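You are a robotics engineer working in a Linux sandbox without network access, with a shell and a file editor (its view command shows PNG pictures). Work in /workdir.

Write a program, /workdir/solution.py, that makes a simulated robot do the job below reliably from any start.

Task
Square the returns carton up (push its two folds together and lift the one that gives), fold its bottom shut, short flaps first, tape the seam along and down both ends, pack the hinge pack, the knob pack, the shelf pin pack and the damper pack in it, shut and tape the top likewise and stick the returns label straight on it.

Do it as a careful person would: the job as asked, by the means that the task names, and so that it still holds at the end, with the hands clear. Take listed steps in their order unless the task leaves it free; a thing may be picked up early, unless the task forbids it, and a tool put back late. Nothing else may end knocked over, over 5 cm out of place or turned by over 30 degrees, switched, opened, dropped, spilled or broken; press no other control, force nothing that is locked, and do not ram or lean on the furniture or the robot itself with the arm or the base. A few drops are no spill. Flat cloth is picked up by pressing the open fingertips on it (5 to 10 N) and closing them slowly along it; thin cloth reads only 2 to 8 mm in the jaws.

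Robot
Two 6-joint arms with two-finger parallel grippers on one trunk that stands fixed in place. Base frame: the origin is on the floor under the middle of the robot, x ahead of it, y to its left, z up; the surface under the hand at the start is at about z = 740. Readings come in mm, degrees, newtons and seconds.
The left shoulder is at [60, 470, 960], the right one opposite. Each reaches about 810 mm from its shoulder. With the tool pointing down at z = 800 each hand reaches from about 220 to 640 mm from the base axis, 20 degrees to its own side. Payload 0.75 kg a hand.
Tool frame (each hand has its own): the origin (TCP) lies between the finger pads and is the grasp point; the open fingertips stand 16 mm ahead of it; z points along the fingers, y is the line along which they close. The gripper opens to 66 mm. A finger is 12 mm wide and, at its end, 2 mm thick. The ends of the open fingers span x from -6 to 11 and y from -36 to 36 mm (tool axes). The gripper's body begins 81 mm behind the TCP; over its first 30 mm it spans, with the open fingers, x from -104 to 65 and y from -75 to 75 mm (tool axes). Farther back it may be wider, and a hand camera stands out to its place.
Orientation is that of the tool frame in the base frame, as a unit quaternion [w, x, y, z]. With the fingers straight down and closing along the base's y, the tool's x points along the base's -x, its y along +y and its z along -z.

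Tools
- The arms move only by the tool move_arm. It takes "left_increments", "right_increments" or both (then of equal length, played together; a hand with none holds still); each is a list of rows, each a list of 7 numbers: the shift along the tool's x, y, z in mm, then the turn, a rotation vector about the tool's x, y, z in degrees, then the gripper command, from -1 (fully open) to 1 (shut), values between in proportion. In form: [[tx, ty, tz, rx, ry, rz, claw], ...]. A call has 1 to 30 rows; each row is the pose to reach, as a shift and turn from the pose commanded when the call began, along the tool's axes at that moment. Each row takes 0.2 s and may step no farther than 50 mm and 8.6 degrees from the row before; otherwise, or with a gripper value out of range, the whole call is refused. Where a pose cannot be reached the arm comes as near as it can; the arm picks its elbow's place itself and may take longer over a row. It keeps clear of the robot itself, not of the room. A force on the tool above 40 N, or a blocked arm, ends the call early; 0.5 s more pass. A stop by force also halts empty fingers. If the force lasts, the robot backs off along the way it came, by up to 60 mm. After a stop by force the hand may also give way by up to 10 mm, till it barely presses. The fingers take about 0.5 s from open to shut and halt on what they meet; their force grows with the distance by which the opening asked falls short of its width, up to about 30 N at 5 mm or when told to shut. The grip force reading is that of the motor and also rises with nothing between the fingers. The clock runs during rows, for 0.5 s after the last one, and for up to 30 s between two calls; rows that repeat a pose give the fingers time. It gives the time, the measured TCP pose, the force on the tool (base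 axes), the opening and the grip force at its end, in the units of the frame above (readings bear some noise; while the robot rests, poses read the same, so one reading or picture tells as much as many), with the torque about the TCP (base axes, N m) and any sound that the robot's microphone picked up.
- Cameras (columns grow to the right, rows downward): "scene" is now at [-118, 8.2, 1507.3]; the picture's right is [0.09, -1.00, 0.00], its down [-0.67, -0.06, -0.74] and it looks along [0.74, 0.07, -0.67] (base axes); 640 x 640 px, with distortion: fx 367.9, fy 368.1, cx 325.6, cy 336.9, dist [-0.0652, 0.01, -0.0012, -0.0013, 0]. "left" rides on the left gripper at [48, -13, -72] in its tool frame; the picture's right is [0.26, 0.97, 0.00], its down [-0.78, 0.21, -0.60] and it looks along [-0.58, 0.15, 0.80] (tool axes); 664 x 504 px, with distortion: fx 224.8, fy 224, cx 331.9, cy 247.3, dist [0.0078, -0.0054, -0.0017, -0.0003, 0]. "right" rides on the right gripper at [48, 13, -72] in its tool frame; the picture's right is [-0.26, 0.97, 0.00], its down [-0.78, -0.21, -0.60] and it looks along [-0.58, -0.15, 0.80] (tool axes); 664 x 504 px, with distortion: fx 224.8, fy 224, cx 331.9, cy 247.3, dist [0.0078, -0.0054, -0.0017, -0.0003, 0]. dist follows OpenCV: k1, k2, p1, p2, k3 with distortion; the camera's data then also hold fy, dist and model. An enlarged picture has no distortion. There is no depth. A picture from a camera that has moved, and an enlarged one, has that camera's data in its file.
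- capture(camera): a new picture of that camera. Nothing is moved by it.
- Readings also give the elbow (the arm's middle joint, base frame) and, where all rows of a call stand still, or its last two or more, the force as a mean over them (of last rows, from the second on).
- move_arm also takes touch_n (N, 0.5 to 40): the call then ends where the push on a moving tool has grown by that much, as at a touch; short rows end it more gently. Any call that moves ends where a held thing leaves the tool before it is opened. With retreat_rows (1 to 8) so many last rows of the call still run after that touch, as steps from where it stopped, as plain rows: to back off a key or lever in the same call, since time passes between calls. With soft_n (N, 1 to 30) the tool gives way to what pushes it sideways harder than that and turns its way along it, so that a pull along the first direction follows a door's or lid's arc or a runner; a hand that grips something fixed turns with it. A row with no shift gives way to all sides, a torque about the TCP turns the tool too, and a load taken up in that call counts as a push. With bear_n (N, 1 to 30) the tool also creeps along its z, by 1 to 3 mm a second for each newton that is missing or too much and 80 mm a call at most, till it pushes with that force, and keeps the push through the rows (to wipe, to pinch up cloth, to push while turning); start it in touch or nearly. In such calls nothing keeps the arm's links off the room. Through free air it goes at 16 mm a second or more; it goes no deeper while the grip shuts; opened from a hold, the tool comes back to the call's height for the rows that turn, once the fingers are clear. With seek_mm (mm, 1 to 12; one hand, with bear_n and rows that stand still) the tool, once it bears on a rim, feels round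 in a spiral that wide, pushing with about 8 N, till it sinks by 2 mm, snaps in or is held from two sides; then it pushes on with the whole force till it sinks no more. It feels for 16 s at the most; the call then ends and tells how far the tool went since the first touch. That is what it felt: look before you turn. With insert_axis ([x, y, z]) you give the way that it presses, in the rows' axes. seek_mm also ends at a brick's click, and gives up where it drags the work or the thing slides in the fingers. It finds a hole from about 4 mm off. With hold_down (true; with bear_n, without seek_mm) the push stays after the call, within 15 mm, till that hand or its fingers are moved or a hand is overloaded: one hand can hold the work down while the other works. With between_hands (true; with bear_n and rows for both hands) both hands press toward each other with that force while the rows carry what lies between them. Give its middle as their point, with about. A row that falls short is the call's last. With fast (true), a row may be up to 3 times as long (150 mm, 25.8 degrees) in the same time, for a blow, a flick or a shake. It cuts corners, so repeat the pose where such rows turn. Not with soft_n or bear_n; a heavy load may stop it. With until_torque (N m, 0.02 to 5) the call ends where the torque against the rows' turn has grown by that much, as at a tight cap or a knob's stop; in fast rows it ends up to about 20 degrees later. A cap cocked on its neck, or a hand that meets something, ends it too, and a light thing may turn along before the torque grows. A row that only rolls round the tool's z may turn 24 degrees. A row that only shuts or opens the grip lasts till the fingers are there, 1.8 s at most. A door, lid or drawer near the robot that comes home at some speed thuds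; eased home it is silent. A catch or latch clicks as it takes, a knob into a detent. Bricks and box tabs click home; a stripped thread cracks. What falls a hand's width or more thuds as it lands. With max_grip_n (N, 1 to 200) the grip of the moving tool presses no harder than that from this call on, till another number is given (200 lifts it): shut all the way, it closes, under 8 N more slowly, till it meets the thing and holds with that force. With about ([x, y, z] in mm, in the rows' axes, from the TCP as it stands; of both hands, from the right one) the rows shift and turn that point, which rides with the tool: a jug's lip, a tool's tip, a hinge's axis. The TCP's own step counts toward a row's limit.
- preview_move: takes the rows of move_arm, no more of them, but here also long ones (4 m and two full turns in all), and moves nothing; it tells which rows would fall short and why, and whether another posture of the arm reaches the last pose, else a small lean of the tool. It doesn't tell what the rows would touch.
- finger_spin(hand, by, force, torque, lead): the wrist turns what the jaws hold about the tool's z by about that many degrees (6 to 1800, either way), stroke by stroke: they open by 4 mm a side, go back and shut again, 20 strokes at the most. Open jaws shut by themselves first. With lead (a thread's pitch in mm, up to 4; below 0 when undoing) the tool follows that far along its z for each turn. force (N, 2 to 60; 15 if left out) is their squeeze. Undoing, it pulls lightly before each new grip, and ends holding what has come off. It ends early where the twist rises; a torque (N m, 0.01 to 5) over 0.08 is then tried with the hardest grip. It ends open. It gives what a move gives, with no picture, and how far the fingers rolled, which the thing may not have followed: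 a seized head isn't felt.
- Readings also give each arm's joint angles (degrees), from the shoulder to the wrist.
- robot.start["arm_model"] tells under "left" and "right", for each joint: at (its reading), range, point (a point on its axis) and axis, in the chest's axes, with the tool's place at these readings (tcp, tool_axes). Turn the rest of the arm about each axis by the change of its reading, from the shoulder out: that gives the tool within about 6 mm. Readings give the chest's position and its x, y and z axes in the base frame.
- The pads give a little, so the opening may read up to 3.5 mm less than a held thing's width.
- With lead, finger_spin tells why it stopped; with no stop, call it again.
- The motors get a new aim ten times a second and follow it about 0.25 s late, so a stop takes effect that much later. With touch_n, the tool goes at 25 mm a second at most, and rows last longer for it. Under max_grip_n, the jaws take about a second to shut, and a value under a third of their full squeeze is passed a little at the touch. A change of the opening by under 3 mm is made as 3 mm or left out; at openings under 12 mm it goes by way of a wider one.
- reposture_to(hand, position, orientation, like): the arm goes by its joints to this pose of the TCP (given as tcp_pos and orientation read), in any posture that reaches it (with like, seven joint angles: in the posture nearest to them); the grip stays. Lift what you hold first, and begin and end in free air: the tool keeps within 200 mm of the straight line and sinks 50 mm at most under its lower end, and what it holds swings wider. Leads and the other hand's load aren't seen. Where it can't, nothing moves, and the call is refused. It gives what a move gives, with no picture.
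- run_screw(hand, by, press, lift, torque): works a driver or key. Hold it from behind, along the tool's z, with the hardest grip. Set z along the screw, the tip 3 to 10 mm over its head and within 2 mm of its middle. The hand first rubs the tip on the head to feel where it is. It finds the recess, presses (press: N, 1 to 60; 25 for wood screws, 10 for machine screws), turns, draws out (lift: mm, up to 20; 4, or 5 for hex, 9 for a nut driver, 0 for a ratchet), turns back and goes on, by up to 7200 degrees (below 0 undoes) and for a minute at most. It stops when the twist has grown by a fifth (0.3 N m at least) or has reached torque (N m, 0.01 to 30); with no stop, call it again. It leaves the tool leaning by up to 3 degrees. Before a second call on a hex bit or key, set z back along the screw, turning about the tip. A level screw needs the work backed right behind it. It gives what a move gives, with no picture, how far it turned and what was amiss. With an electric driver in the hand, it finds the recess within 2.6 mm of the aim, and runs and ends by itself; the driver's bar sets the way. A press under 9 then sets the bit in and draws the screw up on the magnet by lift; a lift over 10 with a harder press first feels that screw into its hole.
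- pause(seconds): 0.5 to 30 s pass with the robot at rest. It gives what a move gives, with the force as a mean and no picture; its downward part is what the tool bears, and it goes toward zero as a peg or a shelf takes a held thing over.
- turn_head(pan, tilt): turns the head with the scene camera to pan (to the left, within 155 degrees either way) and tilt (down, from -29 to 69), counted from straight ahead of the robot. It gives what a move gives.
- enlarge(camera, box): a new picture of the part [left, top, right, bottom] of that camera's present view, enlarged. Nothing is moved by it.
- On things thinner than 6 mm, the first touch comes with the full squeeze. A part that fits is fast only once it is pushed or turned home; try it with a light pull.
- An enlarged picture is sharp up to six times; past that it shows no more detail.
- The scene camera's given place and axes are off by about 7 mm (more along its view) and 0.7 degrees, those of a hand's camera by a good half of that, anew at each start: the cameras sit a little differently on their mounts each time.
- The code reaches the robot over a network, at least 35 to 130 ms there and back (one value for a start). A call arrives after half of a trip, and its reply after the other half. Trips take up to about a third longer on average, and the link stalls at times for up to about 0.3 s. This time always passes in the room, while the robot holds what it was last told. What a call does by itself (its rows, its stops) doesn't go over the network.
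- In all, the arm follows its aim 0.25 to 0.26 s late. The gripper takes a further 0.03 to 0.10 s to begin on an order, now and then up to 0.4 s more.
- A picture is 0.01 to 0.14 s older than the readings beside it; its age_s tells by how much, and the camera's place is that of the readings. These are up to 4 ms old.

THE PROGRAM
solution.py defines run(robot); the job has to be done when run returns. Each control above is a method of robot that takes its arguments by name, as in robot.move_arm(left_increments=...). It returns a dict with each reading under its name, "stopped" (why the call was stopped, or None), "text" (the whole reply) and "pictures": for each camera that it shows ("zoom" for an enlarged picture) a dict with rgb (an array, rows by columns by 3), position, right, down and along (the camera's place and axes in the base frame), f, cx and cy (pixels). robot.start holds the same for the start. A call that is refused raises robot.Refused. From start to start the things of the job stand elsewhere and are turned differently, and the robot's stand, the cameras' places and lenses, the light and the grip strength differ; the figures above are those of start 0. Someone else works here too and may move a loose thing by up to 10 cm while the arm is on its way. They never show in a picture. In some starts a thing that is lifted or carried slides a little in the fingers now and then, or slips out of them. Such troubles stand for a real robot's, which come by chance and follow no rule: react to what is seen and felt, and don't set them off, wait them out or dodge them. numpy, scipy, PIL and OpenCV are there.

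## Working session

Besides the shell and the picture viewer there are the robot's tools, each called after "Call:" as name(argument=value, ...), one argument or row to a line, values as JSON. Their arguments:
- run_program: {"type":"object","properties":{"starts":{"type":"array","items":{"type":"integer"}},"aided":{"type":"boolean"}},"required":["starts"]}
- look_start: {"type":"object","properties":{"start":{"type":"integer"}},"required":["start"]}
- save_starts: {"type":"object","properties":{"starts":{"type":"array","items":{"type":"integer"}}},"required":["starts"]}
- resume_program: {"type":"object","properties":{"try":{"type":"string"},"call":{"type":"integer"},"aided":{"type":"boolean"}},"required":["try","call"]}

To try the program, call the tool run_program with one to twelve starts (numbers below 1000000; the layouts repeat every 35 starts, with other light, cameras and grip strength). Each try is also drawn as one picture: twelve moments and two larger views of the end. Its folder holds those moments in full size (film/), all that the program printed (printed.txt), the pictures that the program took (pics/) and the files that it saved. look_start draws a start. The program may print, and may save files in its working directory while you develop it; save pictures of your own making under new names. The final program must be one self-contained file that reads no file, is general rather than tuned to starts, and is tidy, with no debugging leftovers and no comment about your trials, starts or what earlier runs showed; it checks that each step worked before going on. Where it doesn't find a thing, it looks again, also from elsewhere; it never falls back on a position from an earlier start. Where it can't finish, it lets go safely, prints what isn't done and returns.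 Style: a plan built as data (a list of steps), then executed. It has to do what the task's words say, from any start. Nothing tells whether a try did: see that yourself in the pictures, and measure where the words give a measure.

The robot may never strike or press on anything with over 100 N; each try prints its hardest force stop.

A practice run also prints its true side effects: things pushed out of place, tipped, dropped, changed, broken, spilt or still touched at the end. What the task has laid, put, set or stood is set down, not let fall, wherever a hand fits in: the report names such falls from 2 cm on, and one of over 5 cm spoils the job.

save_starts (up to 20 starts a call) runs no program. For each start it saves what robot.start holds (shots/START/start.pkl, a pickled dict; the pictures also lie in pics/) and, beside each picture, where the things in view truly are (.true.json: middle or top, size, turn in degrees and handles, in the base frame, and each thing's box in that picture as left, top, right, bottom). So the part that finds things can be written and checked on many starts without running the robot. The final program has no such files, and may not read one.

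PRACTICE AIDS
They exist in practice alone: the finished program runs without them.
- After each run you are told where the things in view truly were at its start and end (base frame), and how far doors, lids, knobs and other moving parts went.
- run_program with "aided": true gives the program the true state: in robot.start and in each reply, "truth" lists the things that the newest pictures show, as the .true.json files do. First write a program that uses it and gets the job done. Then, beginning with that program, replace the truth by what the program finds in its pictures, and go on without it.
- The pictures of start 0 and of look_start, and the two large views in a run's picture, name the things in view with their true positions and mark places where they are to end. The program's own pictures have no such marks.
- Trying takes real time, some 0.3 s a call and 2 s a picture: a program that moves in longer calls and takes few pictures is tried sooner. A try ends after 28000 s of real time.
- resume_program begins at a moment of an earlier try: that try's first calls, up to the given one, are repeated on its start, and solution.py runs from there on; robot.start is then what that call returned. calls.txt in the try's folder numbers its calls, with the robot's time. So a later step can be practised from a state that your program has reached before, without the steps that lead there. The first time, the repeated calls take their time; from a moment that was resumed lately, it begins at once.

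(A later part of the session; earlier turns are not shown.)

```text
truly, at the start (base frame, mm): returns carton middle [519.0, -278.0, 742.0], turned -100.0 degrees; hinge pack middle [329.0, -5.0, 759.0], turned 177.0 degrees; returns carton inside top [476.0, -270.0, 828.0], turned -100.0 degrees; knob pack middle [449.0, 57.0, 758.0], turned 53.0 degrees; shelf pin pack middle [630.0, -104.0, 755.0], turned -97.0 degrees; damper pack middle [467.0, 166.0, 756.0], turned -93.0 degrees; returns label middle [595.0, 30.0, 815.0], turned -90.0 degrees; returns carton back bottom flap middle [396.0, -428.0, 752.0], turned to 0.0 degrees (shut 90.0, open 0.0); returns carton front bottom flap middle [427.0, -261.0, 742.0], turned to 0.0 degrees (shut 90.0, open 0.0); returns carton left bottom flap middle [437.0, -227.0, 749.0], turned to 0.0 degrees (shut 90.0, open 0.0); returns carton back wall middle [488.0, -445.0, 752.0], turned to 178.0 degrees (shut 90.0, open 0.0); returns carton left wall middle [526.0, -244.0, 749.0], turned to 2.0 degrees (shut 90.0, open 0.0); label feeder middle [621.0, 30.0, 777.0], turned -90.0 degrees; returns carton back top flap middle [581.0, -462.0, 752.0], turned to 0.0 degrees (shut 90.0, open 0.0); returns carton front top flap middle [612.0, -295.0, 742.0], turned to 0.0 degrees (shut 90.0, open 0.0); returns carton left top flap middle [614.0, -260.0, 749.0], turned to 0.0 degrees (shut 90.0, open 0.0)
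truly, at the end (base frame, mm): returns carton middle [447.0, -68.0, 792.0], turned -35.0 degrees; returns label middle [426.0, -105.0, 845.0], turned -124.0 degrees; returns carton back top flap middle [378.0, -179.0, 843.0], turned to 90.2 degrees (shut 90.0, open 0.0); returns carton right top flap middle [464.0, -187.0, 839.0], turned to 90.0 degrees (shut 90.0, open 0.0); returns carton back wall middle [354.0, -215.0, 792.0], turned to 92.3 degrees (shut 90.0, open 0.0); red tape gun middle [468.0, -680.0, 769.0], turned 11.0 degrees; returns carton right wall middle [501.0, -211.0, 792.0], turned to 87.7 degrees (shut 90.0, open 0.0)
truly, parts that move: returns carton back bottom flap turns from 90 (shut) to 0 (open) degrees: 0 at the start, -1.1 to 90.3 on the way, 90 at the end; returns carton front bottom flap turns from 90 (shut) to 0 (open) degrees: 0 at the start, -1 to 90.3 on the way, 90 at the end; returns carton left bottom flap turns from 90 (shut) to 0 (open) degrees: 0 at the start, 0 to 103.6 on the way, 89.7 at the end; returns carton back wall turns from 90 (shut) to 0 (open) degrees: 178 at the start, 62.3 to 178 on the way, 92.3 at the end; returns carton left wall turns from 90 (shut) to 0 (open) degrees: 2 at the start, 2 to 117.8 on the way, 87.7 at the end; returns carton back top flap turns from 90 (shut) to 0 (open) degrees: 0 at the start, -2.6 to 90.3 on the way, 90.2 at the end; returns carton front top flap turns from 90 (shut) to 0 (open) degrees: 0 at the start, 0 to 90.3 on the way, 90.3 at the end; returns carton left top flap turns from 90 (shut) to 0 (open) degrees: 0 at the start, 0 to 104.6 on the way, 90 at the end
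make room for the carton: the knob pack has been moved
Done.

start 288: the program ran to its end; ended at 1190 s after 512 calls; force stops 0; side effects: none; picture: runs/092_start288/film.png
truly, at the start (base frame, mm): hinge pack middle [317.0, 81.0, 759.0], turned -83.0 degrees; returns carton inside top [443.0, -151.0, 828.0], turned -87.0 degrees; knob pack middle [522.0, 242.0, 758.0], turned -86.0 degrees; shelf pin pack middle [512.0, 63.0, 755.0], turned -154.0 degrees; damper pack middle [398.0, 224.0, 756.0], turned -142.0 degrees; returns label middle [632.0, 89.0, 815.0], turned -78.0 degrees; returns carton front bottom flap middle [393.0, -153.0, 742.0], turned to 0.0 degrees (shut 90.0, open 0.0); returns carton left bottom flap middle [396.0, -118.0, 749.0], turned to 0.0 degrees (shut 90.0, open 0.0); returns carton back bottom flap middle [401.0, -323.0, 752.0], turned to 0.0 degrees (shut 90.0, open 0.0); returns carton left wall middle [485.0, -114.0, 749.0], turned to 2.0 degrees (shut 90.0, open 0.0); returns carton back wall middle [495.0, -318.0, 752.0], turned to 178.0 degrees (shut 90.0, open 0.0); returns carton left top flap middle [575.0, -110.0, 749.0], turned to 0.0 degrees (shut 90.0, open 0.0); returns carton front top flap middle [581.0, -145.0, 742.0], turned to 0.0 degrees (shut 90.0, open 0.0); returns carton back top flap middle [589.0, -314.0, 752.0], turned to 0.0 degrees (shut 90.0, open 0.0)
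truly, at the end (base frame, mm): returns carton middle [446.0, -72.0, 792.0], turned -35.0 degrees; returns label middle [425.0, -109.0, 845.0], turned -124.0 degrees; red tape gun middle [472.0, -577.0, 769.0], turned 10.0 degrees; returns carton back top flap middle [377.0, -183.0, 843.0], turned to 90.2 degrees (shut 90.0, open 0.0); returns carton right top flap middle [463.0, -192.0, 839.0], turned to 90.0 degrees (shut 90.0, open 0.0); returns carton back wall middle [352.0, -218.0, 792.0], turned to 92.3 degrees (shut 90.0, open 0.0); returns carton right wall middle [499.0, -215.0, 792.0], turned to 87.7 degrees (shut 90.0, open 0.0)
truly, parts that move: returns carton front bottom flap turns from 90 (shut) to 0 (open) degrees: 0 at the start, -0.7 to 90.3 on the way, 90 at the end; returns carton left bottom flap turns from 90 (shut) to 0 (open) degrees: 0 at the start, 0 to 105.7 on the way, 89.7 at the end; returns carton back bottom flap turns from 90 (shut) to 0 (open) degrees: 0 at the start, -0.8 to 90.3 on the way, 90 at the end; returns carton left wall turns from 90 (shut) to 0 (open) degrees: 2 at the start, 2 to 118.9 on the way, 87.7 at the end; returns carton back wall turns from 90 (shut) to 0 (open) degrees: 178 at the start, 61.1 to 178 on the way, 92.3 at the end; returns carton left top flap turns from 90 (shut) to 0 (open) degrees: 0 at the start, 0 to 104 on the way, 90 at the end; returns carton front top flap turns from 90 (shut) to 0 (open) degrees: 0 at the start, -0.1 to 90.3 on the way, 90.3 at the end; returns carton back top flap turns from 90 (shut) to 0 (open) degrees: 0 at the start, -2.1 to 90.3 on the way, 90.2 at the end
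Done.

start 289: the program ran to its end; ended at 1137 s after 495 calls; force stops 0; side effects: none; picture: runs/092_start289/film.png
truly, at the start (base frame, mm): returns carton middle [427.0, -63.0, 742.0], turned -107.0 degrees; hinge pack middle [273.0, 87.0, 759.0], turned -94.0 degrees; returns carton inside top [385.0, -50.0, 828.0], turned -107.0 degrees; knob pack middle [321.0, 217.0, 758.0], turned 163.0 degrees; shelf pin pack middle [447.0, 145.0, 755.0], turned -165.0 degrees; damper pack middle [484.0, 280.0, 756.0], turned 73.0 degrees; returns label middle [606.0, 58.0, 815.0], turned -73.0 degrees; returns carton back bottom flap middle [288.0, -198.0, 752.0], turned to 0.0 degrees (shut 90.0, open 0.0); returns carton back wall middle [378.0, -226.0, 752.0], turned to 178.0 degrees (shut 90.0, open 0.0); returns carton front bottom flap middle [337.0, -36.0, 742.0], turned to 0.0 degrees (shut 90.0, open 0.0); returns carton left bottom flap middle [351.0, -3.0, 749.0], turned to 0.0 degrees (shut 90.0, open 0.0); returns carton left wall middle [437.0, -30.0, 749.0], turned to 2.0 degrees (shut 90.0, open 0.0); returns carton back top flap middle [468.0, -253.0, 752.0], turned to 0.0 degrees (shut 90.0, open 0.0); returns carton front top flap middle [517.0, -90.0, 742.0], turned to 0.0 degrees (shut 90.0, open 0.0); returns carton left top flap middle [523.0, -56.0, 749.0], turned to 0.0 degrees (shut 90.0, open 0.0); label feeder middle [631.0, 66.0, 777.0], turned -73.0 degrees
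truly, at the end (base frame, mm): returns carton middle [443.0, -64.0, 792.0], turned -35.0 degrees; returns label middle [375.0, -176.0, 845.0], turned -124.0 degrees; red tape gun middle [421.0, -576.0, 769.0], turned 10.0 degrees; returns carton back top flap middle [374.0, -175.0, 843.0], turned to 90.2 degrees (shut 90.0, open 0.0); returns carton right top flap middle [460.0, -183.0, 839.0], turned to 89.9 degrees (shut 90.0, open 0.0); returns carton back wall middle [350.0, -211.0, 792.0], turned to 92.3 degrees (shut 90.0, open 0.0); returns carton right wall middle [496.0, -207.0, 792.0], turned to 87.7 degrees (shut 90.0, open 0.0)
truly, parts that move: returns carton back bottom flap turns from 90 (shut) to 0 (open) degrees: 0 at the start, -1.4 to 90.3 on the way, 90 at the end; returns carton back wall turns from 90 (shut) to 0 (open) degrees: 178 at the start, 63 to 178 on the way, 92.3 at the end; returns carton front bottom flap turns from 90 (shut) to 0 (open) degrees: 0 at the start, -1.5 to 90.3 on the way, 90 at the end; returns carton left bottom flap turns from 90 (shut) to 0 (open) degrees: 0 at the start, 0 to 103.7 on the way, 89.7 at the end; returns carton left wall turns from 90 (shut) to 0 (open) degrees: 2 at the start, 2 to 117 on the way, 87.7 at the end; returns carton back top flap turns from 90 (shut) to 0 (open) degrees: 0 at the start, -1.7 to 90.3 on the way, 90.2 at the end; returns carton front top flap turns from 90 (shut) to 0 (open) degrees: 0 at the start, 0 to 90.3 on the way, 90.2 at the end; returns carton left top flap turns from 90 (shut) to 0 (open) degrees: 0 at the start, 0 to 104.7 on the way, 89.9 at the end
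Done.

start 290: the program ran to its end; ended at 1160 s after 514 calls; force stops 0; side effects: none; picture: runs/092_start290/film.png
truly, at the start (base frame, mm): returns carton middle [428.0, -266.0, 742.0], turned -92.0 degrees; hinge pack middle [339.0, 68.0, 759.0], turned 68.0 degrees; returns carton inside top [383.0, -264.0, 828.0], turned -92.0 degrees; knob pack middle [457.0, 52.0, 758.0], turned -38.0 degrees; shelf pin pack middle [464.0, -65.0, 755.0], turned -96.0 degrees; damper pack middle [366.0, 195.0, 756.0], turned -137.0 degrees; returns label middle [586.0, 58.0, 815.0], turned -106.0 degrees; returns carton left wall middle [429.0, -231.0, 749.0], turned to 2.0 degrees (shut 90.0, open 0.0); returns carton back wall middle [421.0, -435.0, 752.0], turned to 178.0 degrees (shut 90.0, open 0.0); returns carton front bottom flap middle [334.0, -262.0, 742.0], turned to 0.0 degrees (shut 90.0, open 0.0); returns carton left bottom flap middle [339.0, -227.0, 749.0], turned to 0.0 degrees (shut 90.0, open 0.0); returns carton front top flap middle [522.0, -269.0, 742.0], turned to 0.0 degrees (shut 90.0, open 0.0); returns carton left top flap middle [519.0, -234.0, 749.0], turned to 0.0 degrees (shut 90.0, open 0.0); returns carton back bottom flap middle [328.0, -432.0, 752.0], turned to 0.0 degrees (shut 90.0, open 0.0); returns carton back top flap middle [515.0, -439.0, 752.0], turned to 0.0 degrees (shut 90.0, open 0.0); label feeder middle [611.0, 51.0, 777.0], turned -106.0 degrees
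truly, at the end (base frame, mm): returns carton middle [447.0, -75.0, 792.0], turned -36.0 degrees; returns label middle [424.0, -112.0, 845.0], turned -125.0 degrees; returns carton back top flap middle [376.0, -185.0, 843.0], turned to 90.1 degrees (shut 90.0, open 0.0); returns carton right top flap middle [462.0, -194.0, 839.0], turned to 90.0 degrees (shut 90.0, open 0.0); returns carton back wall middle [351.0, -220.0, 792.0], turned to 92.3 degrees (shut 90.0, open 0.0); red tape gun middle [473.0, -677.0, 769.0], turned 10.0 degrees; returns carton right wall middle [498.0, -218.0, 792.0], turned to 87.7 degrees (shut 90.0, open 0.0)
truly, parts that move: returns carton left wall turns from 90 (shut) to 0 (open) degrees: 2 at the start, 2 to 118.7 on the way, 87.7 at the end; returns carton back wall turns from 90 (shut) to 0 (open) degrees: 178 at the start, 61.3 to 178 on the way, 92.3 at the end; returns carton front bottom flap turns from 90 (shut) to 0 (open) degrees: 0 at the start, -1 to 90.3 on the way, 90 at the end; returns carton left bottom flap turns from 90 (shut) to 0 (open) degrees: 0 at the start, 0 to 103.5 on the way, 89.7 at the end; returns carton front top flap turns from 90 (shut) to 0 (open) degrees: 0 at the start, -0.2 to 90.3 on the way, 90.3 at the end; returns carton left top flap turns from 90 (shut) to 0 (open) degrees: 0 at the start, 0 to 104.7 on the way, 90 at the end; returns carton back bottom flap turns from 90 (shut) to 0 (open) degrees: 0 at the start, -1.3 to 90.3 on the way, 90 at the end; returns carton back top flap turns from 90 (shut) to 0 (open) degrees: 0 at the start, -2 to 90.3 on the way, 90.1 at the end
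Done.

start 291: the program ran to its end; ended at 1279 s after 573 calls; force stops 0; side effects: none; picture: runs/092_start291/film.png
truly, at the start (base frame, mm): returns carton middle [379.0, -227.0, 742.0], turned -64.0 degrees; hinge pack middle [405.0, 9.0, 759.0], turned -138.0 degrees; returns carton inside top [339.0, -246.0, 828.0], turned -64.0 degrees; knob pack middle [401.0, 157.0, 758.0], turned -152.0 degrees; shelf pin pack middle [516.0, -5.0, 755.0], turned -99.0 degrees; damper pack middle [578.0, -130.0, 756.0], turned -52.0 degrees; returns label middle [598.0, 37.0, 815.0], turned -89.0 degrees; returns carton back bottom flap middle [369.0, -421.0, 752.0], turned to 0.0 degrees (shut 90.0, open 0.0); returns carton front bottom flap middle [294.0, -268.0, 742.0], turned to 0.0 degrees (shut 90.0, open 0.0); returns carton left bottom flap middle [282.0, -235.0, 749.0], turned to 0.0 degrees (shut 90.0, open 0.0); returns carton left top flap middle [444.0, -156.0, 749.0], turned to 0.0 degrees (shut 90.0, open 0.0); returns carton back wall middle [453.0, -380.0, 752.0], turned to 178.0 degrees (shut 90.0, open 0.0); returns carton left wall middle [363.0, -195.0, 749.0], turned to 2.0 degrees (shut 90.0, open 0.0); label feeder middle [624.0, 38.0, 777.0], turned -89.0 degrees; returns carton front top flap middle [463.0, -186.0, 742.0], turned to 0.0 degrees (shut 90.0, open 0.0); returns carton back top flap middle [537.0, -338.0, 752.0], turned to 0.0 degrees (shut 90.0, open 0.0)
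truly, at the end (base frame, mm): returns carton middle [443.0, -63.0, 792.0], turned -35.0 degrees; returns label middle [422.0, -101.0, 845.0], turned -123.0 degrees; returns carton back top flap middle [374.0, -173.0, 843.0], turned to 90.2 degrees (shut 90.0, open 0.0); returns carton right top flap middle [460.0, -182.0, 839.0], turned to 90.0 degrees (shut 90.0, open 0.0); returns carton back wall middle [349.0, -209.0, 792.0], turned to 92.3 degrees (shut 90.0, open 0.0); red tape gun middle [482.0, -675.0, 769.0], turned 10.0 degrees; returns carton right wall middle [496.0, -205.0, 792.0], turned to 87.7 degrees (shut 90.0, open 0.0)
truly, parts that move: returns carton back bottom flap turns from 90 (shut) to 0 (open) degrees: 0 at the start, -1.5 to 90.3 on the way, 90 at the end; returns carton front bottom flap turns from 90 (shut) to 0 (open) degrees: 0 at the start, -1.5 to 90.3 on the way, 90 at the end; returns carton left bottom flap turns from 90 (shut) to 0 (open) degrees: 0 at the start, 0 to 103.6 on the way, 89.7 at the end; returns carton left top flap turns from 90 (shut) to 0 (open) degrees: 0 at the start, 0 to 104.7 on the way, 90 at the end; returns carton back wall turns from 90 (shut) to 0 (open) degrees: 178 at the start, 62.4 to 178 on the way, 92.3 at the end; returns carton left wall turns from 90 (shut) to 0 (open) degrees: 2 at the start, 2 to 117.6 on the way, 87.7 at the end; returns carton front top flap turns from 90 (shut) to 0 (open) degrees: 0 at the start, 0 to 90.3 on the way, 90.3 at the end; returns carton back top flap turns from 90 (shut) to 0 (open) degrees: 0 at the start, -1.9 to 90.3 on the way, 90.2 at the end
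pack the hinge pack: a move ended early (stopped in row 5 (left hand): the held thing left the tool; the commanded pose is now the measured one)
Done.

start 292: the program ran to its end; ended at 1176 s after 514 calls; force stops 0; side effects: none; picture: runs/092_start292/film.png
truly, at the start (base frame, mm): returns carton middle [400.0, -165.0, 742.0], turned -90.0 degrees; hinge pack middle [295.0, 40.0, 759.0], turned -91.0 degrees; returns carton inside top [355.0, -165.0, 828.0], turned -90.0 degrees; knob pack middle [351.0, 221.0, 758.0], turned 0.0 degrees; shelf pin pack middle [591.0, -42.0, 755.0], turned 61.0 degrees; damper pack middle [476.0, 210.0, 756.0], turned 116.0 degrees; returns label middle [545.0, 80.0, 815.0], turned -90.0 degrees; returns carton left bottom flap middle [310.0, -130.0, 749.0], turned to 0.0 degrees (shut 90.0, open 0.0); returns carton front bottom flap middle [306.0, -165.0, 742.0], turned to 0.0 degrees (shut 90.0, open 0.0); returns carton left wall middle [400.0, -130.0, 749.0], turned to 2.0 degrees (shut 90.0, open 0.0); label feeder middle [571.0, 80.0, 777.0], turned -90.0 degrees; returns carton back bottom flap middle [306.0, -335.0, 752.0], turned to 0.0 degrees (shut 90.0, open 0.0); returns carton left top flap middle [490.0, -130.0, 749.0], turned to 0.0 degrees (shut 90.0, open 0.0); returns carton back wall middle [400.0, -335.0, 752.0], turned to 178.0 degrees (shut 90.0, open 0.0); returns carton front top flap middle [494.0, -165.0, 742.0], turned to 0.0 degrees (shut 90.0, open 0.0); returns carton back top flap middle [494.0, -335.0, 752.0], turned to 0.0 degrees (shut 90.0, open 0.0)
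truly, at the end (base frame, mm): returns carton middle [445.0, -66.0, 792.0], turned -34.0 degrees; returns label middle [422.0, -107.0, 845.0], turned -123.0 degrees; red tape gun middle [421.0, -629.0, 769.0], turned 10.0 degrees; returns carton back top flap middle [378.0, -178.0, 843.0], turned to 90.1 degrees (shut 90.0, open 0.0); returns carton right top flap middle [464.0, -185.0, 839.0], turned to 90.0 degrees (shut 90.0, open 0.0); returns carton back wall middle [354.0, -214.0, 792.0], turned to 92.2 degrees (shut 90.0, open 0.0); returns carton right wall middle [500.0, -208.0, 792.0], turned to 87.8 degrees (shut 90.0, open 0.0)
truly, parts that move: returns carton left bottom flap turns from 90 (shut) to 0 (open) degrees: 0 at the start, 0 to 105.6 on the way, 89.7 at the end; returns carton front bottom flap turns from 90 (shut) to 0 (open) degrees: 0 at the start, -1 to 90.3 on the way, 90 at the end; returns carton left wall turns from 90 (shut) to 0 (open) degrees: 2 at the start, 2 to 118.8 on the way, 87.8 at the end; returns carton back bottom flap turns from 90 (shut) to 0 (open) degrees: 0 at the start, -1.3 to 90.3 on the way, 90 at the end; returns carton left top flap turns from 90 (shut) to 0 (open) degrees: 0 at the start, 0 to 104 on the way, 90 at the end; returns carton back wall turns from 90 (shut) to 0 (open) degrees: 178 at the start, 61.2 to 178 on the way, 92.2 at the end; returns carton front top flap turns from 90 (shut) to 0 (open) degrees: 0 at the start, 0 to 90.3 on the way, 90.3 at the end; returns carton back top flap turns from 90 (shut) to 0 (open) degrees: 0 at the start, -2.4 to 90.3 on the way, 90.1 at the end
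make room for the carton: the hinge pack has been moved
Done.

start 293: the program ran to its end; ended at 1163 s after 496 calls; force stops 0; side effects: none; picture: runs/092_start293/film.png
truly, at the start (base frame, mm): returns carton middle [486.0, -124.0, 742.0], turned -99.0 degrees; hinge pack middle [321.0, 13.0, 759.0], turned -86.0 degrees; returns carton inside top [442.0, -117.0, 828.0], turned -99.0 degrees; knob pack middle [351.0, 191.0, 758.0], turned -166.0 degrees; shelf pin pack middle [440.0, 84.0, 755.0], turned -26.0 degrees; damper pack middle [477.0, 260.0, 756.0], turned 0.0 degrees; returns label middle [602.0, 153.0, 815.0], turned -96.0 degrees; label feeder middle [628.0, 150.0, 777.0], turned -96.0 degrees; returns carton left bottom flap middle [403.0, -75.0, 749.0], turned to 0.0 degrees (shut 90.0, open 0.0); returns carton front bottom flap middle [393.0, -109.0, 742.0], turned to 0.0 degrees (shut 90.0, open 0.0); returns carton left wall middle [492.0, -89.0, 749.0], turned to 2.0 degrees (shut 90.0, open 0.0); returns carton back bottom flap middle [367.0, -277.0, 752.0], turned to 0.0 degrees (shut 90.0, open 0.0); returns carton left top flap middle [580.0, -103.0, 749.0], turned to 0.0 degrees (shut 90.0, open 0.0); returns carton front top flap middle [579.0, -139.0, 742.0], turned to 0.0 degrees (shut 90.0, open 0.0); returns carton back wall middle [460.0, -292.0, 752.0], turned to 178.0 degrees (shut 90.0, open 0.0)
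truly, at the end (base frame, mm): returns carton middle [442.0, -67.0, 792.0], turned -35.0 degrees; returns label middle [422.0, -104.0, 845.0], turned -124.0 degrees; red tape gun middle [470.0, -574.0, 769.0], turned 11.0 degrees; returns carton back top flap middle [373.0, -178.0, 843.0], turned to 90.1 degrees (shut 90.0, open 0.0); returns carton right top flap middle [459.0, -186.0, 839.0], turned to 90.0 degrees (shut 90.0, open 0.0); returns carton back wall middle [349.0, -213.0, 792.0], turned to 92.3 degrees (shut 90.0, open 0.0); returns carton right wall middle [496.0, -209.0, 792.0], turned to 87.7 degrees (shut 90.0, open 0.0)
truly, parts that move: returns carton left bottom flap turns from 90 (shut) to 0 (open) degrees: 0 at the start, 0 to 103.8 on the way, 89.7 at the end; returns carton front bottom flap turns from 90 (shut) to 0 (open) degrees: 0 at the start, -1.4 to 90.3 on the way, 90 at the end; returns carton left wall turns from 90 (shut) to 0 (open) degrees: 2 at the start, 2 to 117.9 on the way, 87.7 at the end; returns carton back bottom flap turns from 90 (shut) to 0 (open) degrees: 0 at the start, -1.5 to 90.3 on the way, 90 at the end; returns carton left top flap turns from 90 (shut) to 0 (open) degrees: 0 at the start, 0 to 104 on the way, 90 at the end; returns carton front top flap turns from 90 (shut) to 0 (open) degrees: 0 at the start, 0 to 90.3 on the way, 90.3 at the end; returns carton back wall turns from 90 (shut) to 0 (open) degrees: 178 at the start, 62.1 to 178 on the way, 92.3 at the end; returns carton back top flap turns from 90 (shut) to 0 (open) degrees: 0 at the start, -1.6 to 90.3 on the way, 90.1 at the end
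Done.

start 294: the program ran to its end; ended at 1110 s after 474 calls; force stops 0; side effects: none; picture: runs/092_start294/film.png
truly, at the start (base frame, mm): returns carton middle [400.0, -115.0, 742.0], turned -90.0 degrees; hinge pack middle [270.0, 161.0, 759.0], turned -75.0 degrees; returns carton inside top [355.0, -115.0, 828.0], turned -90.0 degrees; knob pack middle [466.0, 259.0, 758.0], turned 76.0 degrees; shelf pin pack middle [359.0, 46.0, 755.0], turned 170.0 degrees; damper pack middle [374.0, 211.0, 756.0], turned -47.0 degrees; returns label middle [545.0, 130.0, 815.0], turned -90.0 degrees; returns carton left bottom flap middle [310.0, -80.0, 749.0], turned to 0.0 degrees (shut 90.0, open 0.0); returns carton front bottom flap middle [306.0, -115.0, 742.0], turned to 0.0 degrees (shut 90.0, open 0.0); returns carton left wall middle [400.0, -80.0, 749.0], turned to 2.0 degrees (shut 90.0, open 0.0); returns carton back bottom flap middle [306.0, -285.0, 752.0], turned to 0.0 degrees (shut 90.0, open 0.0); returns carton back wall middle [400.0, -285.0, 752.0], turned to 178.0 degrees (shut 90.0, open 0.0); returns carton left top flap middle [490.0, -80.0, 749.0], turned to 0.0 degrees (shut 90.0, open 0.0); returns carton front top flap middle [494.0, -115.0, 742.0], turned to 0.0 degrees (shut 90.0, open 0.0); returns carton back top flap middle [494.0, -285.0, 752.0], turned to 0.0 degrees (shut 90.0, open 0.0); label feeder middle [571.0, 130.0, 777.0], turned -90.0 degrees
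truly, at the end (base frame, mm): returns carton middle [444.0, -72.0, 792.0], turned -35.0 degrees; returns label middle [420.0, -110.0, 845.0], turned -124.0 degrees; red tape gun middle [419.0, -578.0, 769.0], turned 11.0 degrees; returns carton back top flap middle [374.0, -182.0, 843.0], turned to 90.1 degrees (shut 90.0, open 0.0); returns carton right top flap middle [460.0, -191.0, 839.0], turned to 90.0 degrees (shut 90.0, open 0.0); returns carton back wall middle [349.0, -217.0, 792.0], turned to 92.3 degrees (shut 90.0, open 0.0); returns carton right wall middle [496.0, -215.0, 792.0], turned to 87.7 degrees (shut 90.0, open 0.0)
truly, parts that move: returns carton left bottom flap turns from 90 (shut) to 0 (open) degrees: 0 at the start, 0 to 109.4 on the way, 89.7 at the end; returns carton front bottom flap turns from 90 (shut) to 0 (open) degrees: 0 at the start, -0.7 to 90.3 on the way, 90 at the end; returns carton left wall turns from 90 (shut) to 0 (open) degrees: 2 at the start, 2 to 117.8 on the way, 87.7 at the end; returns carton back bottom flap turns from 90 (shut) to 0 (open) degrees: 0 at the start, -0.5 to 90.3 on the way, 90 at the end; returns carton back wall turns from 90 (shut) to 0 (open) degrees: 178 at the start, 62.2 to 178 on the way, 92.3 at the end; returns carton left top flap turns from 90 (shut) to 0 (open) degrees: 0 at the start, 0 to 104.4 on the way, 90 at the end; returns carton front top flap turns from 90 (shut) to 0 (open) degrees: 0 at the start, -0.4 to 90.3 on the way, 90.3 at the end; returns carton back top flap turns from 90 (shut) to 0 (open) degrees: 0 at the start, -1.6 to 90.3 on the way, 90.1 at the end
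Done.

start 295: the program ran to its end; ended at 1180 s after 526 calls; force stops 0; side effects: none; picture: runs/092_start295/film.png
truly, at the start (base frame, mm): returns carton middle [383.0, -265.0, 742.0], turned -78.0 degrees; hinge pack middle [298.0, 24.0, 759.0], turned 43.0 degrees; returns carton inside top [340.0, -274.0, 828.0], turned -78.0 degrees; knob pack middle [320.0, 229.0, 758.0], turned 104.0 degrees; shelf pin pack middle [487.0, -63.0, 755.0], turned -124.0 degrees; damper pack middle [478.0, 41.0, 756.0], turned -57.0 degrees; returns label middle [580.0, 35.0, 815.0], turned -90.0 degrees; returns carton back wall middle [420.0, -430.0, 752.0], turned to 178.0 degrees (shut 90.0, open 0.0); returns carton back top flap middle [511.0, -410.0, 752.0], turned to 0.0 degrees (shut 90.0, open 0.0); returns carton left wall middle [376.0, -230.0, 749.0], turned to 2.0 degrees (shut 90.0, open 0.0); returns carton front top flap middle [475.0, -244.0, 742.0], turned to 0.0 degrees (shut 90.0, open 0.0); returns carton back bottom flap middle [328.0, -451.0, 752.0], turned to 0.0 degrees (shut 90.0, open 0.0); returns carton left top flap middle [463.0, -211.0, 749.0], turned to 0.0 degrees (shut 90.0, open 0.0); returns carton front bottom flap middle [291.0, -285.0, 742.0], turned to 0.0 degrees (shut 90.0, open 0.0); returns carton left bottom flap middle [288.0, -250.0, 749.0], turned to 0.0 degrees (shut 90.0, open 0.0); label feeder middle [606.0, 35.0, 777.0], turned -90.0 degrees
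truly, at the end (base frame, mm): returns carton middle [448.0, -68.0, 792.0], turned -36.0 degrees; returns label middle [424.0, -108.0, 845.0], turned -125.0 degrees; returns carton back top flap middle [377.0, -178.0, 843.0], turned to 90.2 degrees (shut 90.0, open 0.0); returns carton right top flap middle [462.0, -188.0, 839.0], turned to 90.0 degrees (shut 90.0, open 0.0); red tape gun middle [421.0, -676.0, 769.0], turned 10.0 degrees; returns carton back wall middle [351.0, -213.0, 792.0], turned to 92.2 degrees (shut 90.0, open 0.0); returns carton right wall middle [498.0, -212.0, 792.0], turned to 87.8 degrees (shut 90.0, open 0.0)
truly, parts that move: returns carton back wall turns from 90 (shut) to 0 (open) degrees: 178 at the start, 61.2 to 178 on the way, 92.2 at the end; returns carton back top flap turns from 90 (shut) to 0 (open) degrees: 0 at the start, -1.6 to 90.3 on the way, 90.2 at the end; returns carton left wall turns from 90 (shut) to 0 (open) degrees: 2 at the start, 2 to 118.8 on the way, 87.8 at the end; returns carton front top flap turns from 90 (shut) to 0 (open) degrees: 0 at the start, 0 to 90.3 on the way, 90.3 at the end; returns carton back bottom flap turns from 90 (shut) to 0 (open) degrees: 0 at the start, -0.8 to 90.3 on the way, 90 at the end; returns carton left top flap turns from 90 (shut) to 0 (open) degrees: 0 at the start, 0 to 104.4 on the way, 90 at the end; returns carton front bottom flap turns from 90 (shut) to 0 (open) degrees: 0 at the start, -0.6 to 90.3 on the way, 90 at the end; returns carton left bottom flap turns from 90 (shut) to 0 (open) degrees: 0 at the start, 0 to 106.8 on the way, 89.7 at the end
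Done.
```

```bash
cd /workdir && cmp solution.py old/solution_091.py && echo same && ls && cat ends.py && cat hidden.py && ls tries 2>/dev/null | tail -30
```

```text
same
a1.py
a2.py
a3.py
a4.py
a5.py
a6.py
a7.py
a8.py
build.py
cal
calget.py
caltest.py
dev
dry.py
ed.py
ends.py
hidden.py
kin.py
lab.py
last.sh
mk.py
mont.py
my
old
pick_views.py
pics
pics.py
prog
rep.py
runs
shots
solution.py
src
start0
tools.py
"""ends.py RUN: the last enlarged picture of each try, side by side"""
import sys,glob,cv2,numpy as np
ims=[]
for d in sorted(glob.glob(f'/workdir/runs/{int(sys.argv[1]):03d}_*'),key=lambda d:int(d.split('start')[1])):
    f=sorted(glob.glob(d+'/pics/*_zoom.png'),key=lambda f:int(f.split('/')[-1].split('_')[0]))[-1]
    im=cv2.imread(f); h=im.shape[0]; im=cv2.resize(im[h//5:-h//5,h//5:-h//5],(300,300),interpolation=cv2.INTER_AREA)
    cv2.putText(im,d.split('start')[1],(4,20),0,.7,(0,255,255),2); ims.append(im)
ims+=[ims[0]*0]*(-len(ims)%4)
cv2.imwrite('/workdir/my/m.png',np.vstack([np.hstack(ims[k:k+4]) for k in range(0,len(ims),4)]))
"""hidden.py RUN: per try: bottom taped, its far end, packs inside, top's far end -> my/m.png"""
import sys,glob,cv2,json,numpy as np
rows=[]
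for d in sorted(glob.glob(f'/workdir/runs/{int(sys.argv[1]):03d}_*'),key=lambda d:int(d.split('start')[1])):
    fs=sorted(glob.glob(d+'/pics/*.png'),key=lambda f:int(f.split('/')[-1].split('_')[0])); J=[json.load(open(f[:-4]+'.json')) for f in fs]
    inside=[k for k,(f,j) in enumerate(zip(fs,J)) if 'left' in f and abs(j['position'][0]-380)<70 and 0<j['position'][1]<130 and 985<j['position'][2]<1050 and j['along'][1]<-.5 or 'left' in f and abs(j['position'][0]-380)<70 and -90<j['position'][1]<40 and 1050<j['position'][2]<1100 and j['along'][2]<-.93]
    far=[k for k,(f,j) in enumerate(zip(fs,J)) if 'right' in f and 'zoom' in fs[k-1] and j['position'][0]>520 and -400<j['position'][1]<-270 and j['along'][0]<-.2]
    a=[k for k in far if k<inside[-1]][-1]; ims=[]
    for k in (a-1,a,inside[-1],far[-1]):
        im=cv2.imread(fs[k]); h,w=im.shape[:2]
        im=im[h//6:-h//6,h//6:-h//6] if 'zoom' in fs[k] else im[:400,w//2-200:w//2+200]
        ims.append(cv2.resize(im,(190,190),interpolation=cv2.INTER_AREA))
    cv2.putText(ims[0],d.split('start')[1],(4,20),0,.7,(0,255,255),2); rows.append(np.hstack(ims))
rows+=[rows[0]*0]*(len(rows)%2)
cv2.imwrite('/workdir/my/m.png',np.vstack([np.hstack(rows[k:k+2]) for k in range(0,len(rows),2)]))
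```

```bash
cd /workdir && ls runs | tail -14 && python3 ends.py 92 && cp my/m.png my/ends92.png && python3 hidden.py 92 && cp my/m.png my/hidden92.png; ls -la my/*92*
```

```text
091_start286
091_start306
092_start280
092_start281
092_start283
092_start287
092_start288
092_start289
092_start290
092_start291
092_start292
092_start293
092_start294
092_start295
-rw-r--r-- 1 agent agent 1357054 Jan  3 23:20 my/ends92.png
-rw-r--r-- 1 agent agent 2434355 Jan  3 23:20 my/hidden92.png
```

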